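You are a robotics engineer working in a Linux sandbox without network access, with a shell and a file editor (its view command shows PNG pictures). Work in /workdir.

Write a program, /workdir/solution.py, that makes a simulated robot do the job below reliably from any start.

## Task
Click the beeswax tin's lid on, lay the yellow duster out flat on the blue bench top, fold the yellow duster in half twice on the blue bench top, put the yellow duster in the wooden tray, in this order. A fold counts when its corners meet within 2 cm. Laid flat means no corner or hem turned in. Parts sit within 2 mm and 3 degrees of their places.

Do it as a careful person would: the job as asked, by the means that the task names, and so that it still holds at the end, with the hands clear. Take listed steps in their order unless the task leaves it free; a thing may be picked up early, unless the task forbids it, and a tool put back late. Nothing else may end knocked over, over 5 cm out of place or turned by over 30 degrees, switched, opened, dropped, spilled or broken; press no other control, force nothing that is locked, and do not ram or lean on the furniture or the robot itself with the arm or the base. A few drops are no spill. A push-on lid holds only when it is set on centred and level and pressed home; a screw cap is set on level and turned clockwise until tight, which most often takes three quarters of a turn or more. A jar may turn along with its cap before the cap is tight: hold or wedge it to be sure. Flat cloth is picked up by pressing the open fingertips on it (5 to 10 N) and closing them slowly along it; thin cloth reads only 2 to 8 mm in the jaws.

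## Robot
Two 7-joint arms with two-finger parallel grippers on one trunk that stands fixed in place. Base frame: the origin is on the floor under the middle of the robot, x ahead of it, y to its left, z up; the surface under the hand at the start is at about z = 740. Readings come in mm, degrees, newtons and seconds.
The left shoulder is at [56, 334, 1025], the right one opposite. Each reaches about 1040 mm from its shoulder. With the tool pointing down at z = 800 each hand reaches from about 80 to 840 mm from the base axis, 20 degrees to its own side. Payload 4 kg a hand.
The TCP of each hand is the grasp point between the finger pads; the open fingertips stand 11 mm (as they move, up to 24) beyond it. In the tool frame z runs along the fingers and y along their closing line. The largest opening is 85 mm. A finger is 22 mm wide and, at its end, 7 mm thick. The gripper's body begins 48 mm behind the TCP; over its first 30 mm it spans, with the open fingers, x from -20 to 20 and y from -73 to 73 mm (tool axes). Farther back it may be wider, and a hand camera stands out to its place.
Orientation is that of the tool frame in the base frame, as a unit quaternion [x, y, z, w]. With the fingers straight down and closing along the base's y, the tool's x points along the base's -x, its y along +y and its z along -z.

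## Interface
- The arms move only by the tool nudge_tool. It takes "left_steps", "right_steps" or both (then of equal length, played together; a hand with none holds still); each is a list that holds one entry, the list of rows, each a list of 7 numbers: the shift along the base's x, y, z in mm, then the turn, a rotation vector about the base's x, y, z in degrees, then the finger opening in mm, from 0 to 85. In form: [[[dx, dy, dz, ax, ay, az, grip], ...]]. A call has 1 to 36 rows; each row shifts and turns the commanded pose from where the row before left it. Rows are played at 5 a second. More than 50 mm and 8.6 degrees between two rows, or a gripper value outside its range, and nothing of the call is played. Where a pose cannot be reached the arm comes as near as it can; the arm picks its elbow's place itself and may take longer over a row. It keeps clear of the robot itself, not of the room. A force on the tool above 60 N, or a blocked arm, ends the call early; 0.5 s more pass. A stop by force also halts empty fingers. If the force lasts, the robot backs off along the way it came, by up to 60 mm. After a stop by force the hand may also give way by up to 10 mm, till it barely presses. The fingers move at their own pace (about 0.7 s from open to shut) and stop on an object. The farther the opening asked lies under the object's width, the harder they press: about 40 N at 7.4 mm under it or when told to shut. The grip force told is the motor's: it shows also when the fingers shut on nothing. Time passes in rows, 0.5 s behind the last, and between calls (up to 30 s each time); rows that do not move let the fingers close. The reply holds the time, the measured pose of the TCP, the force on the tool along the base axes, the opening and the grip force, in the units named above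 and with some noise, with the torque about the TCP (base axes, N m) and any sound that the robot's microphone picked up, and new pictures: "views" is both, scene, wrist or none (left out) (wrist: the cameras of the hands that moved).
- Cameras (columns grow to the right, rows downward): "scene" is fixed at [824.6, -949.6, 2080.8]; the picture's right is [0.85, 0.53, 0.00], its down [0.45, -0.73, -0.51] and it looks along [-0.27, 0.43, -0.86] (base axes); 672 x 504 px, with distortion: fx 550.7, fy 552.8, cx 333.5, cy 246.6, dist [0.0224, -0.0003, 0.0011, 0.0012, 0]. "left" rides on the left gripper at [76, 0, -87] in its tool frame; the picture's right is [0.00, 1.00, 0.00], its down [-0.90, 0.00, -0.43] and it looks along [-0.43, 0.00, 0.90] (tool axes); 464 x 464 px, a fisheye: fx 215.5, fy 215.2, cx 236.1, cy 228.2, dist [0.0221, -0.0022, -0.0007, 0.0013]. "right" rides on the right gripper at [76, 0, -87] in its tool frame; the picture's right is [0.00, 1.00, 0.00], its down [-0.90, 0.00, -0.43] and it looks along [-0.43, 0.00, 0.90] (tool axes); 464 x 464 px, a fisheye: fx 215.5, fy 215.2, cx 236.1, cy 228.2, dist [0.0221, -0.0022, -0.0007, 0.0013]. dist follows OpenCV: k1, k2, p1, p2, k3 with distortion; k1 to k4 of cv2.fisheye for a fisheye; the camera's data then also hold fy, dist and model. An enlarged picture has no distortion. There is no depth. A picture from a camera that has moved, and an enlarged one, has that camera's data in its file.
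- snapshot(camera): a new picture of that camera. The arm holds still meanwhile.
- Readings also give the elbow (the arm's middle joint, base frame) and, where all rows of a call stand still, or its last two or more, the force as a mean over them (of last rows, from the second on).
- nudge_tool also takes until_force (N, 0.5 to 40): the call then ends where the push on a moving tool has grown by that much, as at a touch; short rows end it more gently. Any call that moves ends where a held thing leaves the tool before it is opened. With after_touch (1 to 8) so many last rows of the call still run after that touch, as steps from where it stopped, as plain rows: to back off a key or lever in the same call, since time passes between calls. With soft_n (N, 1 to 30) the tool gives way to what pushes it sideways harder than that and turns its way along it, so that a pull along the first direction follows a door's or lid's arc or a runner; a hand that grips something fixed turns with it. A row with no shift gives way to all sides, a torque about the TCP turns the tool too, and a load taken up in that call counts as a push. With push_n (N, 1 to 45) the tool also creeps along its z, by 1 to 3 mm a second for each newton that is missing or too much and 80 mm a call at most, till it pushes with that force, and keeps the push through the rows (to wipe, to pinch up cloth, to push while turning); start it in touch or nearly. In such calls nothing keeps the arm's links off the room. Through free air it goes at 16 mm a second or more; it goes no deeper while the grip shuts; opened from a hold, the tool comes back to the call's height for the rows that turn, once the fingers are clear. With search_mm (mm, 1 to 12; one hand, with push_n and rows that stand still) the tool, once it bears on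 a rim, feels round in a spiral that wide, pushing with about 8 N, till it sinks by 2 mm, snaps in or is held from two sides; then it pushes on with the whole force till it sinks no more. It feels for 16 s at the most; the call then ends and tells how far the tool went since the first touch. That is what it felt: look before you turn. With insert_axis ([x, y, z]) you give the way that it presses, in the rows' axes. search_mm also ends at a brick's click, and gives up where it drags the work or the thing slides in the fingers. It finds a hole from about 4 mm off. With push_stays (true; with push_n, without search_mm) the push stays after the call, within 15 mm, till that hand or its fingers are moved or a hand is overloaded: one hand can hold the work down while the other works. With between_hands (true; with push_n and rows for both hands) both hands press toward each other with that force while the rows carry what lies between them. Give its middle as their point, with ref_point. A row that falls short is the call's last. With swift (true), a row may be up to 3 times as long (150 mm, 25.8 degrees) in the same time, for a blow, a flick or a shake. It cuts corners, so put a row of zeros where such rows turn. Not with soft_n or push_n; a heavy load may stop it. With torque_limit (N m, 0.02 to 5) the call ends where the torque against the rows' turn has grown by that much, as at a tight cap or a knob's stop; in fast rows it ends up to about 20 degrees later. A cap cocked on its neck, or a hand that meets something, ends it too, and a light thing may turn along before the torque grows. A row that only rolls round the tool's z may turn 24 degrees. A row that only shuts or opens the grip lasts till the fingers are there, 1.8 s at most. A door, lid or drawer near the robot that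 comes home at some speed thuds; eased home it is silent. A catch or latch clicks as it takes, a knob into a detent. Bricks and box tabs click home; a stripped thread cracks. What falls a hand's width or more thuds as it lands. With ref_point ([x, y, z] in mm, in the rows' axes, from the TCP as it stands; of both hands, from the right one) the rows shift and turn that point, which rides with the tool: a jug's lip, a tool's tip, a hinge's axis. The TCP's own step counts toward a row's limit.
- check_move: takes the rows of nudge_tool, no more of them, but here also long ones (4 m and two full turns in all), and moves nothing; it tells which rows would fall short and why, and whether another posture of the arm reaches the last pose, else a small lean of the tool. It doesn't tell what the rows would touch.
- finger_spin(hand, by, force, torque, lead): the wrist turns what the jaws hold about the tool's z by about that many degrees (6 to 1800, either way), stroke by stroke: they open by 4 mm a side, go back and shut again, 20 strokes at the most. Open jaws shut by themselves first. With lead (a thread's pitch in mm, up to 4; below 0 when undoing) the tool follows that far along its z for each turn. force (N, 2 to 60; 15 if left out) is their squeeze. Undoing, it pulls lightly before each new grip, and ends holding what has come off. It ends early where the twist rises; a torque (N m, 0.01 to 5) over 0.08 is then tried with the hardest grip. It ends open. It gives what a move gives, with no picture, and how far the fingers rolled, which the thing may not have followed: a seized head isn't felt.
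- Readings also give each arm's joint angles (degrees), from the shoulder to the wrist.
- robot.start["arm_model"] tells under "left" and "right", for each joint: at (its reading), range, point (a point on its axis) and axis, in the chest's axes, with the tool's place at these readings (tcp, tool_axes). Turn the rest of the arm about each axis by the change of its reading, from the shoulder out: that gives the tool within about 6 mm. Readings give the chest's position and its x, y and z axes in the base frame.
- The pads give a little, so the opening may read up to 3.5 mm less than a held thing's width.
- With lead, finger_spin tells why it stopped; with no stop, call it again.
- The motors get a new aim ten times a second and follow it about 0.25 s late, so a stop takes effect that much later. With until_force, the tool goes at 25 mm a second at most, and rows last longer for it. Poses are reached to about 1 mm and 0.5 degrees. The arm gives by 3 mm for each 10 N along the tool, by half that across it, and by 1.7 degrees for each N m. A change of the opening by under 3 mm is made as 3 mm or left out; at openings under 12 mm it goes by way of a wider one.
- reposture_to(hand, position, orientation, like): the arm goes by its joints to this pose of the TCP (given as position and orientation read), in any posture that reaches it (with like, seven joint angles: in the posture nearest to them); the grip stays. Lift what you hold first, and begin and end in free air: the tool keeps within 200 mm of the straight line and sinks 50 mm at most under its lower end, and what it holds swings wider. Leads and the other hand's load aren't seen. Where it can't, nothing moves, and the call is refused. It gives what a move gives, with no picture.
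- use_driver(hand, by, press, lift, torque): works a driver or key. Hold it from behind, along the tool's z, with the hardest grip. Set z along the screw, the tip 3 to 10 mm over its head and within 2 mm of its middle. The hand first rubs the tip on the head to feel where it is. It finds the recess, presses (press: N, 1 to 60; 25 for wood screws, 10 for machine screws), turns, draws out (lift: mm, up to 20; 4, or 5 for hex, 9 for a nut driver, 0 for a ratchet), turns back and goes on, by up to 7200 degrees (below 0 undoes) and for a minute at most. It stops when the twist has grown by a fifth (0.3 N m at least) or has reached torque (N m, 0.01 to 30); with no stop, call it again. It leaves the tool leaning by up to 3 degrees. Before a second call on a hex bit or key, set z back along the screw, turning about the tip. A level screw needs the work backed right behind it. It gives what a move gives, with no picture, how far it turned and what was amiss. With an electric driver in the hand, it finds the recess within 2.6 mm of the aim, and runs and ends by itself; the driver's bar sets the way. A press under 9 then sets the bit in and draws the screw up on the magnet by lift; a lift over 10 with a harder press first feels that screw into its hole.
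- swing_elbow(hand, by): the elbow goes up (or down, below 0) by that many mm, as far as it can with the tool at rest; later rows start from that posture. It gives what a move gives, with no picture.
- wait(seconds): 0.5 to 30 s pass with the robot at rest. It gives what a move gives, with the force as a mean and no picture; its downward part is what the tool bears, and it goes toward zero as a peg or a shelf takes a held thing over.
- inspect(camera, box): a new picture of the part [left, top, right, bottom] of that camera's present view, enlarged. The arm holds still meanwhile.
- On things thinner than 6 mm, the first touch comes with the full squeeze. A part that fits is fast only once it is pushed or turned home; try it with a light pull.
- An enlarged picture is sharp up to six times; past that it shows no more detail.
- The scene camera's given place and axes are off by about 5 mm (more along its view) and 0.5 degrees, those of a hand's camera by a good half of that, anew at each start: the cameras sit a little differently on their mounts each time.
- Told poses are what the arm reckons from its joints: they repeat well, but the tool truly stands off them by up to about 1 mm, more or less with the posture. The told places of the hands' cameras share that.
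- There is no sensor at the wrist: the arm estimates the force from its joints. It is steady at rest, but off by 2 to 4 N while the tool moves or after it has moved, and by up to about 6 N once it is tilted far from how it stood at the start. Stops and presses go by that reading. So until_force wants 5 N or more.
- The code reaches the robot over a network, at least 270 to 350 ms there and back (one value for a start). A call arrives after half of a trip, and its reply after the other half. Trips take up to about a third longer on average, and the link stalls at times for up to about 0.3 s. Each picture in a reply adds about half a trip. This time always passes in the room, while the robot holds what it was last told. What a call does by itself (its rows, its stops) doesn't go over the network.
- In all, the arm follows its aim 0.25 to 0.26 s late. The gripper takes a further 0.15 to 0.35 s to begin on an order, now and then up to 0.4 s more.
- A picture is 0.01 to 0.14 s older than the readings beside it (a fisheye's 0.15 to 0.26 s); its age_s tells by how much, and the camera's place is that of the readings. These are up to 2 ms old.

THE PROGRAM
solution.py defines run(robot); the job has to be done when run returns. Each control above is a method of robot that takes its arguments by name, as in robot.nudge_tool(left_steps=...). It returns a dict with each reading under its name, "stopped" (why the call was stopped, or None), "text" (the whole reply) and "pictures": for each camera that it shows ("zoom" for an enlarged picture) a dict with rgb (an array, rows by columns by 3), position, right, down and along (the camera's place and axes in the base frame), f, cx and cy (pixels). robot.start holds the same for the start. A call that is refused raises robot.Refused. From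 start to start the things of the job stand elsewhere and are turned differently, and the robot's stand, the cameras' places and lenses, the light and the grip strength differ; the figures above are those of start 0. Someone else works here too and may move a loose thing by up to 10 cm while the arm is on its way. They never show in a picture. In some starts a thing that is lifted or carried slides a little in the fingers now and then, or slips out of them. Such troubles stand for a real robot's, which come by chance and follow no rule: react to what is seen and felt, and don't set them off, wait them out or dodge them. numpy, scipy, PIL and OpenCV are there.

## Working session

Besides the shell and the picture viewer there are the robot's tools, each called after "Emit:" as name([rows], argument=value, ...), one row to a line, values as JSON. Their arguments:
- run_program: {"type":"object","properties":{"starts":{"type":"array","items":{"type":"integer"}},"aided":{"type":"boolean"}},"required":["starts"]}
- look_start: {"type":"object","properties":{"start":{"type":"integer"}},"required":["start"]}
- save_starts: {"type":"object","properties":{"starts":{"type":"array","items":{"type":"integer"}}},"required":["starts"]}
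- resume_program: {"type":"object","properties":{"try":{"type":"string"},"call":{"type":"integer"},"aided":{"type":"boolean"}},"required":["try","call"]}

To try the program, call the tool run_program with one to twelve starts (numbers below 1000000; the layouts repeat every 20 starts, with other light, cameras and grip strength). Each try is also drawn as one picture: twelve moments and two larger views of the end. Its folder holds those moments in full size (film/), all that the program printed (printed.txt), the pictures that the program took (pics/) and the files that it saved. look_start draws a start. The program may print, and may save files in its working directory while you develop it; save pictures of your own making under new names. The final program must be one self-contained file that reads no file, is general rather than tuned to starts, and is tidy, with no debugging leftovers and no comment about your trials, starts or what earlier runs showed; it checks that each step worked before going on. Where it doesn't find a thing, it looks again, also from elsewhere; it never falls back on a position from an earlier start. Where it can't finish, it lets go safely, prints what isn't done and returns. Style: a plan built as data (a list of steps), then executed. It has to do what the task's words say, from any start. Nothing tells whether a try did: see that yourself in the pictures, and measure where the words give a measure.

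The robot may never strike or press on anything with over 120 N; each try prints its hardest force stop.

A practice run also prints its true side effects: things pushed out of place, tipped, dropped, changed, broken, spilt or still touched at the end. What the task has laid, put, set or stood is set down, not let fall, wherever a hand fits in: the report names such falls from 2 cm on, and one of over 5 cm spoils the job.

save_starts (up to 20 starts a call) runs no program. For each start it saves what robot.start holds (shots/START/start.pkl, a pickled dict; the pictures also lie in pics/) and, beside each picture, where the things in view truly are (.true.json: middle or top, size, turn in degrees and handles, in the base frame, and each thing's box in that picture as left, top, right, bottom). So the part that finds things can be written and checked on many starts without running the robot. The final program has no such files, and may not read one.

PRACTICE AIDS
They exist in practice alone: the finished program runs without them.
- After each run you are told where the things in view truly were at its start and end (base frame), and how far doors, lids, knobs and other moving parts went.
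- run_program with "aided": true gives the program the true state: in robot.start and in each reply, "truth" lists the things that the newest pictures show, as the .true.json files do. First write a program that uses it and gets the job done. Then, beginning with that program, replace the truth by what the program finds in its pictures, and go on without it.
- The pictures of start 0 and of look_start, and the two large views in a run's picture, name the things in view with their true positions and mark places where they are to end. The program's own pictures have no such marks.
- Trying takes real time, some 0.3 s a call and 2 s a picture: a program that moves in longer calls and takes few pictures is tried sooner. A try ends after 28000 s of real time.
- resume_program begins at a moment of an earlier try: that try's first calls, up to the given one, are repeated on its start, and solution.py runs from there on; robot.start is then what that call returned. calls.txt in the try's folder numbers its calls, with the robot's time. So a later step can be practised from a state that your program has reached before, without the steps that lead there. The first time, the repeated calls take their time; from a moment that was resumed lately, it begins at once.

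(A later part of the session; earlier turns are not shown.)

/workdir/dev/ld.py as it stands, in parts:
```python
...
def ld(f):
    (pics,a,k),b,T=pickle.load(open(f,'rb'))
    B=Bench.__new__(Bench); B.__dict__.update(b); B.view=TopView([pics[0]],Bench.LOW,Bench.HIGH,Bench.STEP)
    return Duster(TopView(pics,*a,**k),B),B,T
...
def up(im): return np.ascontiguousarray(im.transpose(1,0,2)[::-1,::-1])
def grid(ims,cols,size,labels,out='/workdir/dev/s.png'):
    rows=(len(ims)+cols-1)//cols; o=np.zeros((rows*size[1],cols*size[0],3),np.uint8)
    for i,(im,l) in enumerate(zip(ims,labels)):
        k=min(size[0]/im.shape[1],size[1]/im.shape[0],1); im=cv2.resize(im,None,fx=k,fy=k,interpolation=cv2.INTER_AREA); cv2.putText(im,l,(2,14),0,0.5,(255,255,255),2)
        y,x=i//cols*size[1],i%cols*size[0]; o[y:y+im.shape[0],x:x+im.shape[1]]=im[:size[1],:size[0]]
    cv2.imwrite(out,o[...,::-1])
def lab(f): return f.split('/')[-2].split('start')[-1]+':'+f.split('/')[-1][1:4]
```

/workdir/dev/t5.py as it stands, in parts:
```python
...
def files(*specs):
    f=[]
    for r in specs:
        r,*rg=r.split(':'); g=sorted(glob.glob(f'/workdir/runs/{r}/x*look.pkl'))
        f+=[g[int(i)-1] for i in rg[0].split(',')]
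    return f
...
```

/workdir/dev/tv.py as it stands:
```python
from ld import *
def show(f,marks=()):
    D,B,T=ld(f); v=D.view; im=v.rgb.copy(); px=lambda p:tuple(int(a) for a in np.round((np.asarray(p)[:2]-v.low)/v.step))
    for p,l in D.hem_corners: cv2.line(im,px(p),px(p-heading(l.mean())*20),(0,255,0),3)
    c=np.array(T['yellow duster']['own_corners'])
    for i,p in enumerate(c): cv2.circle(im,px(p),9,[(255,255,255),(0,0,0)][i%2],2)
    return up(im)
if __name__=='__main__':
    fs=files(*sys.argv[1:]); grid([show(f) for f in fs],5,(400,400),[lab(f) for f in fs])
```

View /workdir/dev/s.png

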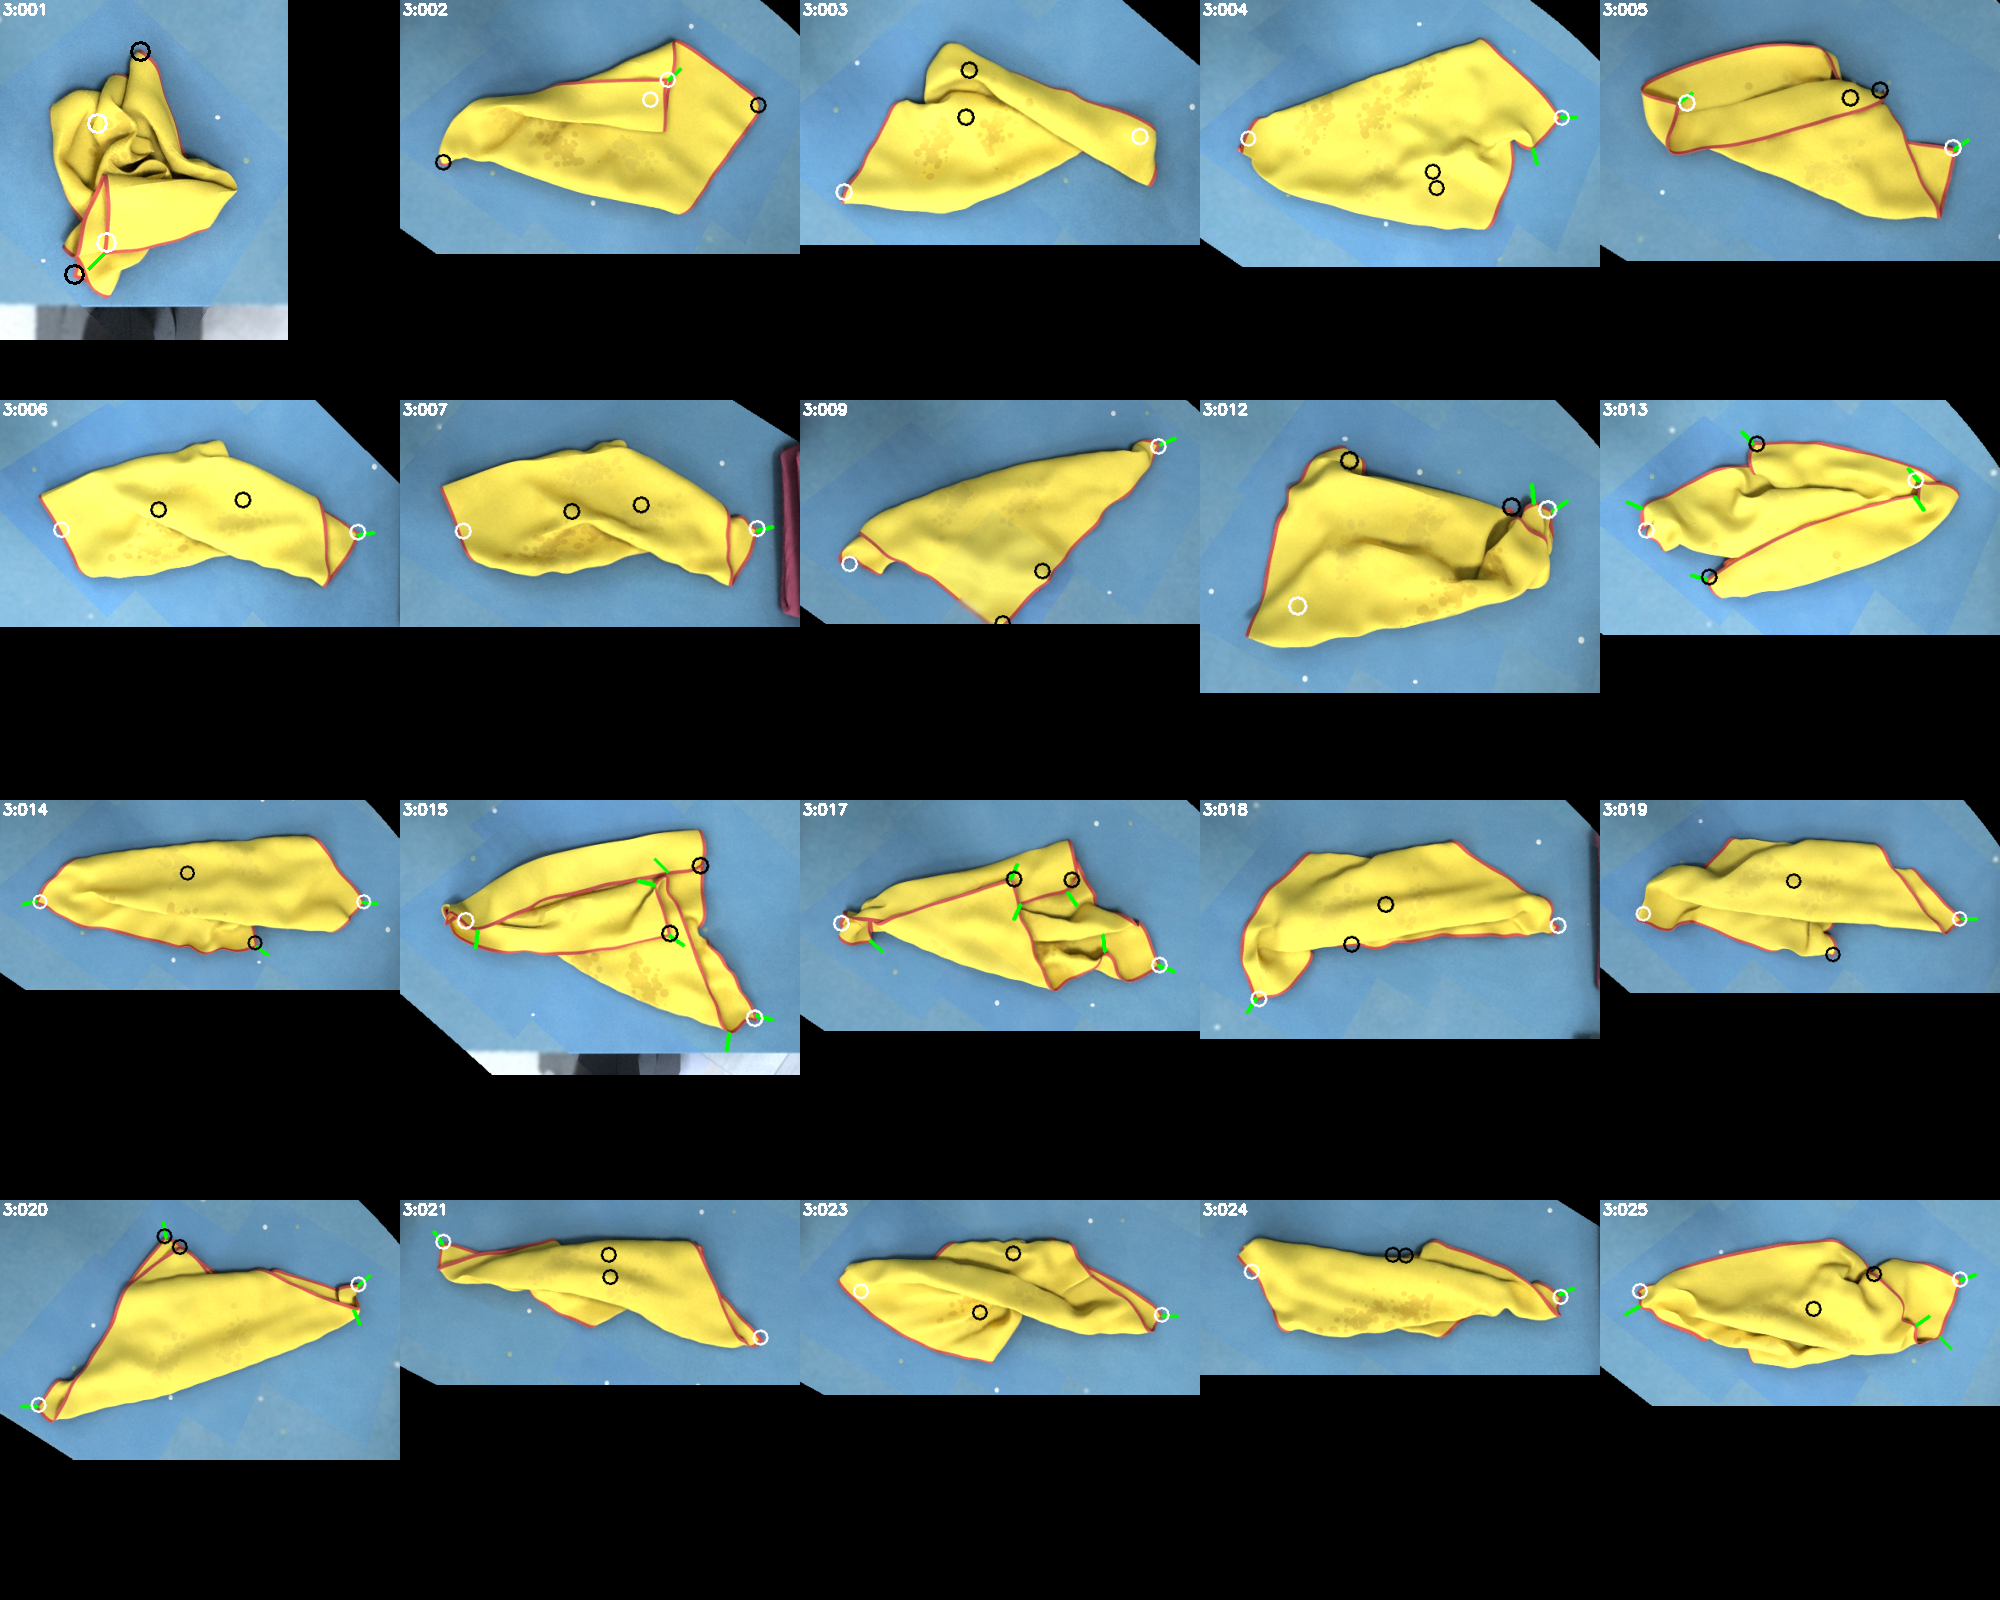

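```bash
cd /workdir/dev; python3 - <<'E'
from tv import *
fs=files('042_start0:7,8,10,11,15','042_start1:9,10,12,13,14,15,16,17','042_start18:6,8,10,14','042_start14:8','042_start10:9,16')
ims=[]
for f in fs:
    D,B,T=ld(f); im=D.view.rgb.copy(); v=D.view
    for p,h in zip(D.outline,D.hemmed):
        if not h: cv2.circle(im,tuple(int(a) for a in (p-v.low)/v.step),2,(0,0,0),-1)
    g=im.astype(np.float32); m=D.mask; med=np.median(g[m],axis=0); g[m]=np.clip((g[m]-med)*2.2+med*.8,0,255)
    ims.append(up(g.astype(np.uint8)))
grid(ims,5,(400,400),[lab(f) for f in fs])
E
for s in 0 1 18; do grep CARRY ../runs/042_start$s/log.txt | sed -n 6,17p | cut -c1-190; echo; done
```

```text
   CARRY over False turn -23 width 285 left bite [530.5   4.4] az 11 yaw -79 lean [ 0. -0.] -> [380.   -7.5 744. ] yaw -90; right bite [ 630.2 -234.1] az 38 yaw -52 lean [ 0. -0.] -> [ 380. 
   CARRY over False turn 0 width 285 left bite [570.  11.] az 180 yaw -90 lean [-0. -0.] -> [680.   -7.5 744.4] yaw -90; right bite [ 568.6 -274.1] az 177 yaw 87 lean [0. 0.] -> [ 680.  -292
   CARRY over False turn 2 width 273 left bite [708.3 -26.8] az -174 yaw -84 lean [  2.  -19.9] -> [680.  -13.5 744.4] yaw -90; right bite [ 698.9 -289.7] az 173 yaw 83 lean [0. 0.] -> [ 680
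   CARRY over False turn -3 width 281 left bite [688.7  46.1] az 170 yaw -100 lean [-1.7 -9.9] -> [680.   -9.5 744.4] yaw -90; right bite [ 704.  -246.9] az -179 yaw 91 lean [-0.  0.] -> [ 6
   CARRY over False turn -2 width 289 left bite [510.8  -7.8] az 1 yaw -89 lean [ 0. -0.] -> [380.   -5.5 744. ] yaw -90; right bite [ 521.9 -296.5] az 4 yaw 94 lean [-0.  0.] -> [ 380.  -29
   CARRY over False turn -4 width 285 left bite [542.1   5.3] az 180 yaw -90 lean [-0. -0.] -> [680.   -7.5 744.4] yaw -90; right bite [ 560.9 -288.8] az -173 yaw 97 lean [-0.  0.] -> [ 680.
   CARRY over False turn -91 width 270 left bite [441.4 -45. ] az -86 yaw 4 lean [0. 0.] -> [670.  -15.1 744. ] yaw -90; right bite [711.4 -38.3] az -87 yaw 3 lean [4.  0.2] -> [ 670.  -284.
   CARRY over False turn -2 width 279 left bite [670.  -18.7] az -178 yaw -88 lean [ 0.2 -8. ] -> [680.  -10.6 744.4] yaw -90; right bite [ 678.9 -296.2] az -176 yaw 94 lean [-0.  0.] -> [ 6
   CARRY over False turn 87 width 282 left bite [708.5 -39.2] az -95 yaw -5 lean [ 8.  -0.7] -> [370.  -19.2 744. ] yaw 90; right bite [457.6 -51.9] az -87 yaw 3 lean [0. 0.] -> [ 370.  -300
   CARRY over False turn 1 width 289 left bite [540.  -11.9] az -177 yaw -87 lean [ 0. -0.] -> [680.   -5.5 744.4] yaw -90; right bite [ 535. -300.] az 180 yaw 90 lean [0. 0.] -> [ 680.  -29
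   CARRY over True turn -0 width 0 left bite [579.2   4.1] az -180 yaw -90 lean [ 0. -0.] -> [620.  174.5 754. ] yaw -90; right bite [ 580.  -284.9] az -180 yaw 90 lean [-0.  0.] -> [ 620.  
   CARRY over False turn 2 width 285 left bite [561.  174.7] az -4 yaw -94 lean [-0. -0.] -> [370.  -17.5 744. ] yaw -90; right bite [ 549.  -107.2] az 1 yaw 91 lean [-0.  0.] -> [ 370.  -30

   CARRY over True turn 1 width 0 left bite [531.1 146.1] az 179 yaw -91 lean [-0. -0.] -> [510.  162.5 754. ] yaw -90; right bite [ 524.9 -138.8] az 179 yaw 89 lean [0. 0.] -> [ 510.  -122.
   CARRY over False turn -1 width 289 left bite [415.3 163. ] az -4 yaw -94 lean [-0. -0.] -> [450.  164.5 744. ] yaw -90; right bite [ 418.7 -118.7] az 6 yaw 96 lean [-0.  0.] -> [ 450.  -1
   CARRY over False turn 4 width 249 left bite [450.8 114.4] az 0 yaw -90 lean [ 0. -0.] -> [450.  144.5 744. ] yaw -90; right bite [ 431.5 -134.7] az 0 yaw 90 lean [0. 0.] -> [ 450.  -104.5
   CARRY over False turn -7 width 281 left bite [594.8 222.5] az -173 yaw -83 lean [ 0. -0.] -> [610.  160.5 744. ] yaw -90; right bite [630.4 -61.2] az -170 yaw 100 lean [-0.  0.] -> [ 610.
   CARRY over False turn -7 width 293 left bite [428.5 131.9] az 4 yaw -86 lean [ 0. -0.] -> [450.  166.5 744. ] yaw -90; right bite [ 462.7 -155.4] az 10 yaw 100 lean [-0.  0.] -> [ 450.  -
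   CARRY over False turn 4 width 293 left bite [631.4 156.9] az 173 yaw -97 lean [-0. -0.] -> [610.  166.5 744. ] yaw -90; right bite [ 611.4 -139.7] az 175 yaw 85 lean [0. 0.] -> [ 610.  -1
   CARRY over False turn -1 width 293 left bite [414.  149.9] az 1 yaw -89 lean [ 0. -0.] -> [450.  166.5 744. ] yaw -90; right bite [ 421.1 -141.3] az 5 yaw 95 lean [-0.  0.] -> [ 450.  -12
   CARRY over False turn 3 width 289 left bite [643.6 163.6] az 177 yaw -93 lean [-0. -0.] -> [610.  164.5 744. ] yaw -90; right bite [ 627.  -131.6] az -178 yaw 92 lean [-0.  0.] -> [ 610. 
   CARRY over False turn 94 width 277 left bite [658.2 129.4] az -100 yaw -10 lean [ 0. -0.] -> [450.  158.3 744. ] yaw 90; right bite [412.2 145. ] az -95 yaw -5 lean [ 0. -0.] -> [ 450.  -
   CARRY over False turn 2 width 289 left bite [649.  156.7] az 178 yaw -92 lean [-0. -0.] -> [610.  164.5 744. ] yaw -90; right bite [ 637.5 -127.6] az 171 yaw 81 lean [0. 0.] -> [ 610.  -1
   CARRY over False turn -0 width 289 left bite [443.1 170.6] az 0 yaw -90 lean [ 0. -0.] -> [450.  164.5 744. ] yaw -90; right bite [ 445.5 -121.1] az 0 yaw 90 lean [0. 0.] -> [ 450.  -124.
   CARRY over False turn -1 width 289 left bite [646.5 172.2] az -179 yaw -89 lean [ 0. -0.] -> [610.  164.5 744. ] yaw -90; right bite [ 652.8 -118.6] az 180 yaw 90 lean [0. 0.] -> [ 610.  

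   CARRY over False turn 2 width 289 left bite [489.2  -9.2] az -3 yaw -93 lean [-0. -0.] -> [400.   -5.5 744. ] yaw -90; right bite [ 481. -298.] az 0 yaw 90 lean [0. 0.] -> [ 400.  -294.5 
   CARRY over False turn 1 width 289 left bite [582.4  -0.2] az -178 yaw -88 lean [ 0. -0.] -> [670.  -15.5 744. ] yaw -90; right bite [ 579.  -289.1] az 179 yaw 89 lean [0. 0.] -> [ 670.  -
   CARRY over False turn -2 width 285 left bite [670.8 -19.2] az -177 yaw -87 lean [ 0.4 -8. ] -> [660.  -17.5 744. ] yaw -90; right bite [ 679.1 -306.7] az -177 yaw 93 lean [-0.  0.] -> [ 6
   CARRY over False turn -0 width 289 left bite [486.5 -15.2] az -2 yaw -92 lean [-0. -0.] -> [420.   -5.5 744. ] yaw -90; right bite [ 489.  -303.3] az 2 yaw 92 lean [-0.  0.] -> [ 420.  -2
   CARRY over False turn 3 width 289 left bite [617.1  -9.2] az 178 yaw -92 lean [-0. -0.] -> [660.  -15.5 744. ] yaw -90; right bite [ 601.  -300.3] az 178 yaw 88 lean [0. 0.] -> [ 660.  -3
   CARRY over False turn -0 width 289 left bite [490.3 -16.9] az -4 yaw -94 lean [-0. -0.] -> [420.  -15.5 744. ] yaw -90; right bite [ 491.5 -305.8] az -2 yaw 88 lean [0. 0.] -> [ 420.  -30
   CARRY over False turn -6 width 289 left bite [553.6  17.2] az -174 yaw -84 lean [ 0. -0.] -> [660.  -15.5 744. ] yaw -90; right bite [ 584.  -273.6] az -173 yaw 97 lean [-0.  0.] -> [ 660
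   CARRY over False turn 0 width 289 left bite [493.2 -14.8] az -5 yaw -95 lean [-0. -0.] -> [420.  -15.5 744. ] yaw -90; right bite [ 491.  -299.3] az 2 yaw 92 lean [-0.  0.] -> [ 420.  -30
   CARRY over False turn 2 width 289 left bite [611.8 -15. ] az 178 yaw -92 lean [-0. -0.] -> [660.  -25.5 744. ] yaw -90; right bite [ 601.  -308.1] az 180 yaw 90 lean [0. 0.] -> [ 660.  -3
   CARRY over False turn 1 width 265 left bite [667.1 -19.3] az 177 yaw -93 lean [-0.4 -8. ] -> [660.  -27.5 744. ] yaw -90; right bite [ 662.1 -289.6] az 180 yaw 90 lean [0. 0.] -> [ 660.  
   CARRY over False turn -1 width 289 left bite [486.2 -27.8] az -1 yaw -91 lean [-0. -0.] -> [410.  -35.5 744. ] yaw -90; right bite [ 493.  -317.1] az 1 yaw 91 lean [-0.  0.] -> [ 410.  -3
   CARRY over False turn -3 width 285 left bite [380.3 -36.6] az 4 yaw -86 lean [ 0. -0.] -> [420.   -7.5 744. ] yaw -90; right bite [ 394.9 -323.6] az 4 yaw -86 lean [ 0. -0.] -> [ 420.  -2
```

View /workdir/dev/s.png

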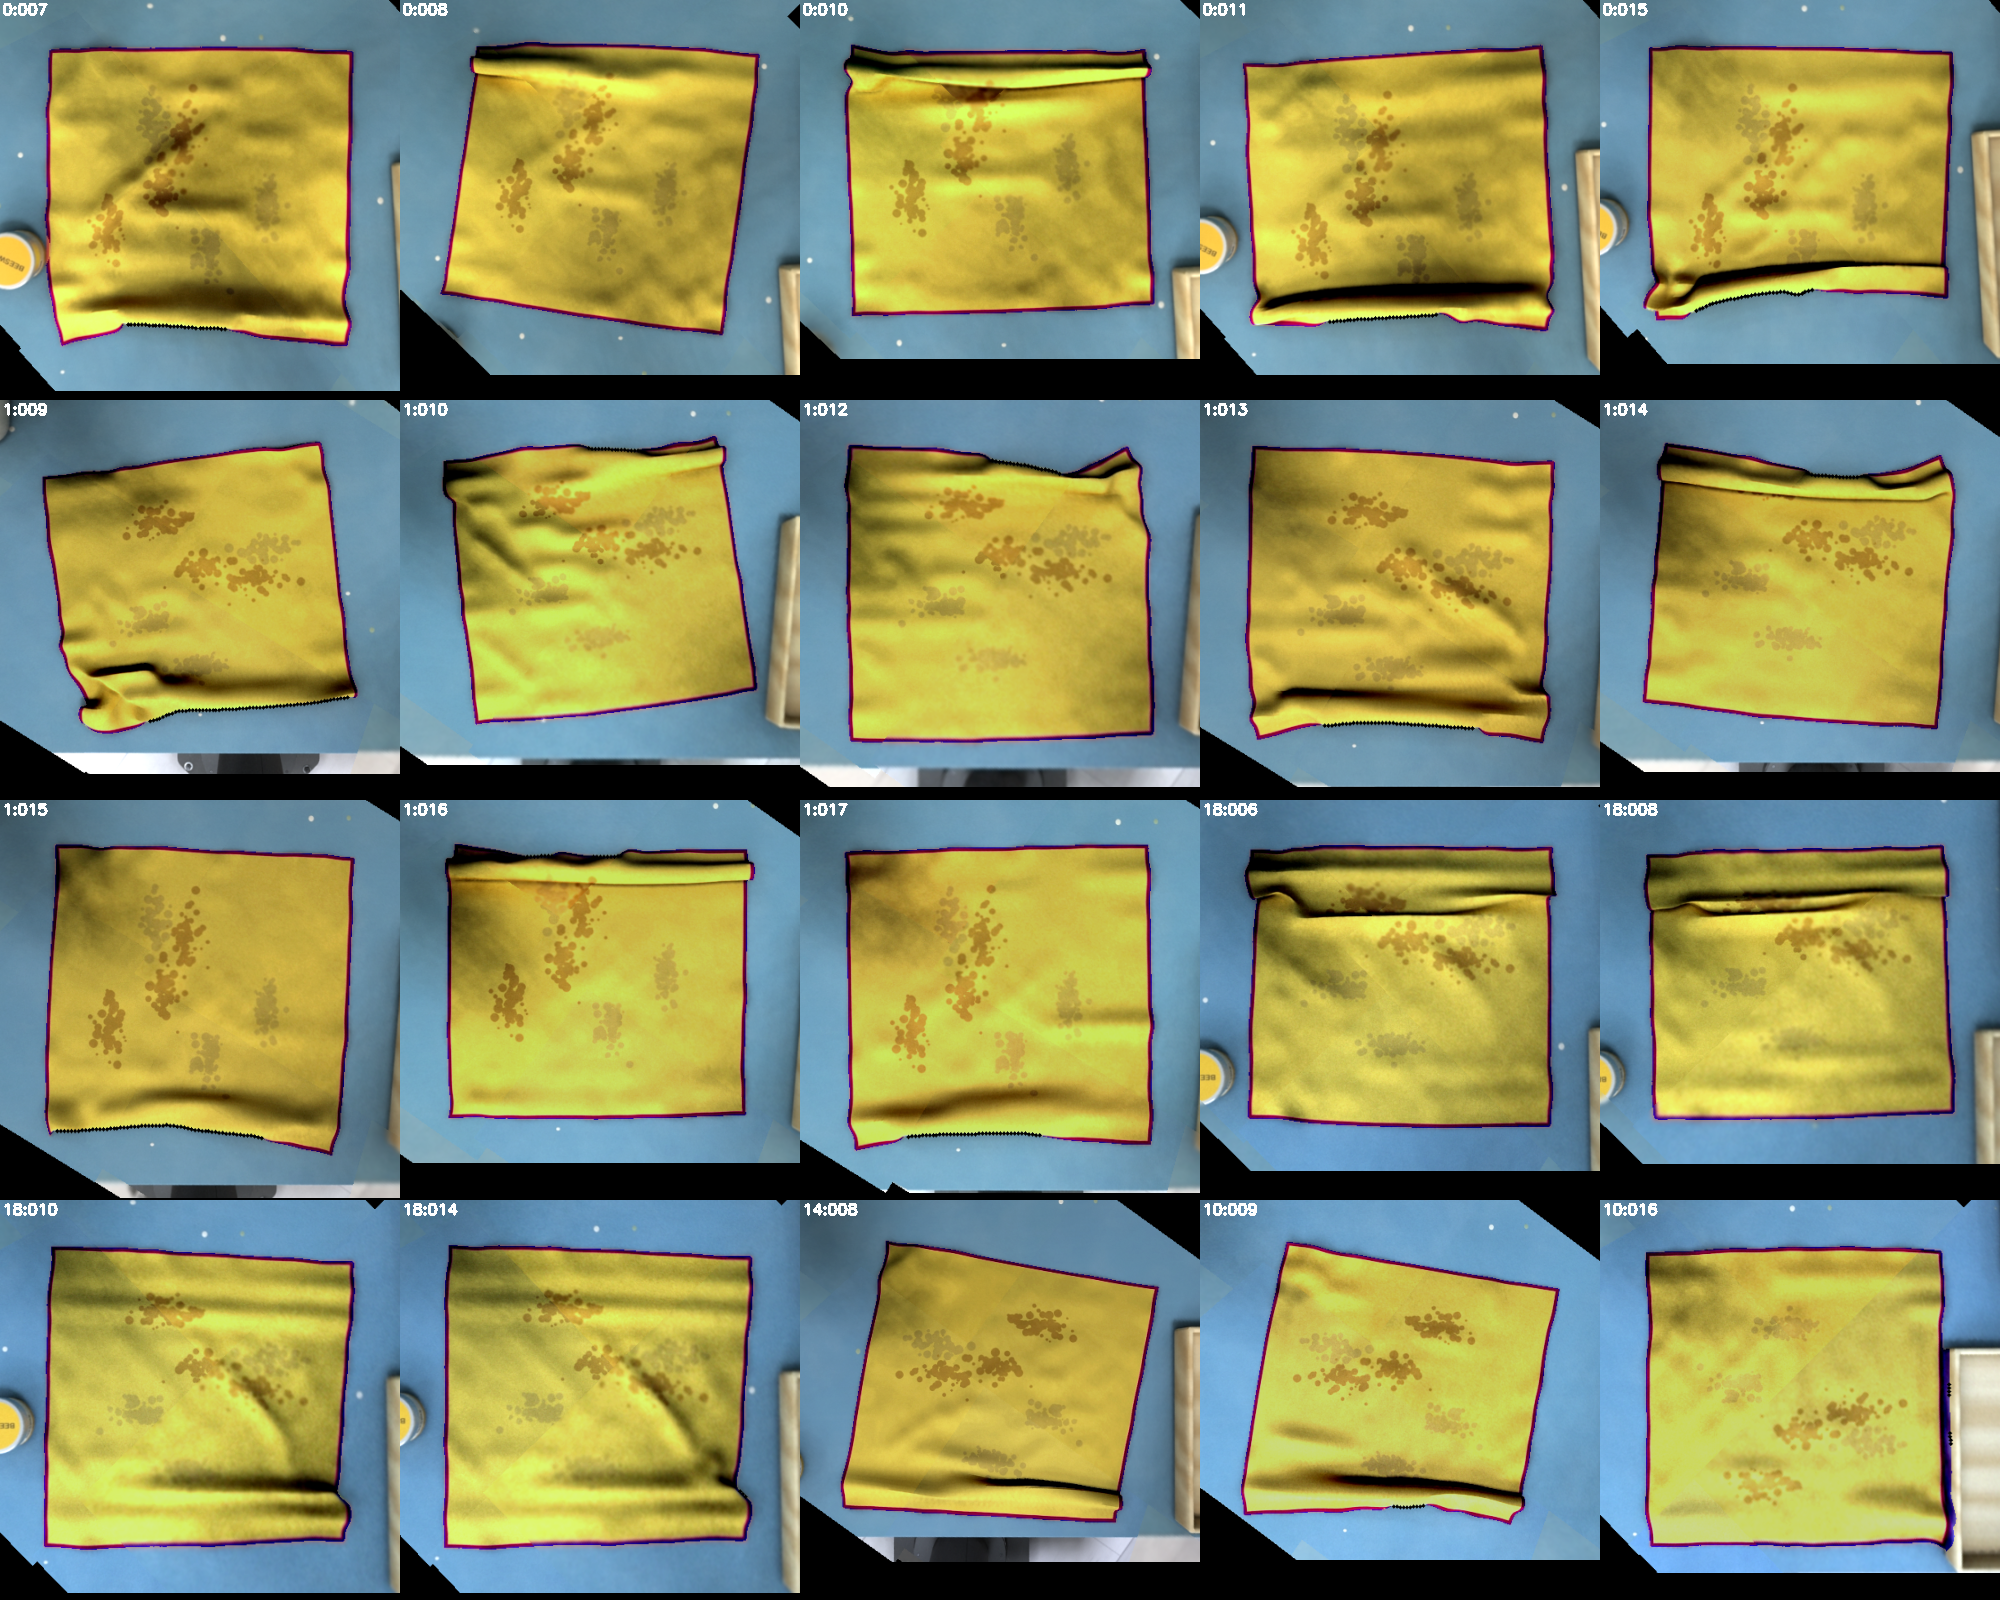

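```bash
cd /workdir/dev; python3 - <<'E'
from tv import *
fs=files('042_start0:23,24','042_start1:19,20','042_start4:4,5','042_start10:12,13','042_start13:6,7,14,15','042_start14:12,13,22,23','042_start19:5,6','042_start11:6','042_start18:24')
ims=[]
for f in fs:
    D,B,T=ld(f); v=D.view; im=v.rgb.copy()
    g=im.astype(np.float32); m=D.mask; med=np.median(g[m],axis=0); g[m]=np.clip((g[m]-med)*1.8+med*.8,0,255); im=g.astype(np.uint8)
    k=1 if D.area>40000 else 1.5
    im=cv2.resize(im,None,fx=k,fy=k,interpolation=cv2.INTER_CUBIC)
    for i,p in enumerate(T['yellow duster']['own_corners']): cv2.circle(im,tuple(int(a) for a in (np.array(p[:2])-v.low)/v.step*k),2,[(255,255,255),(0,0,0)][i%2],-1)
    ims.append(up(im))
grid(ims,4,(460,400),[lab(f) for f in fs])
E
```

```text
(no output)
```

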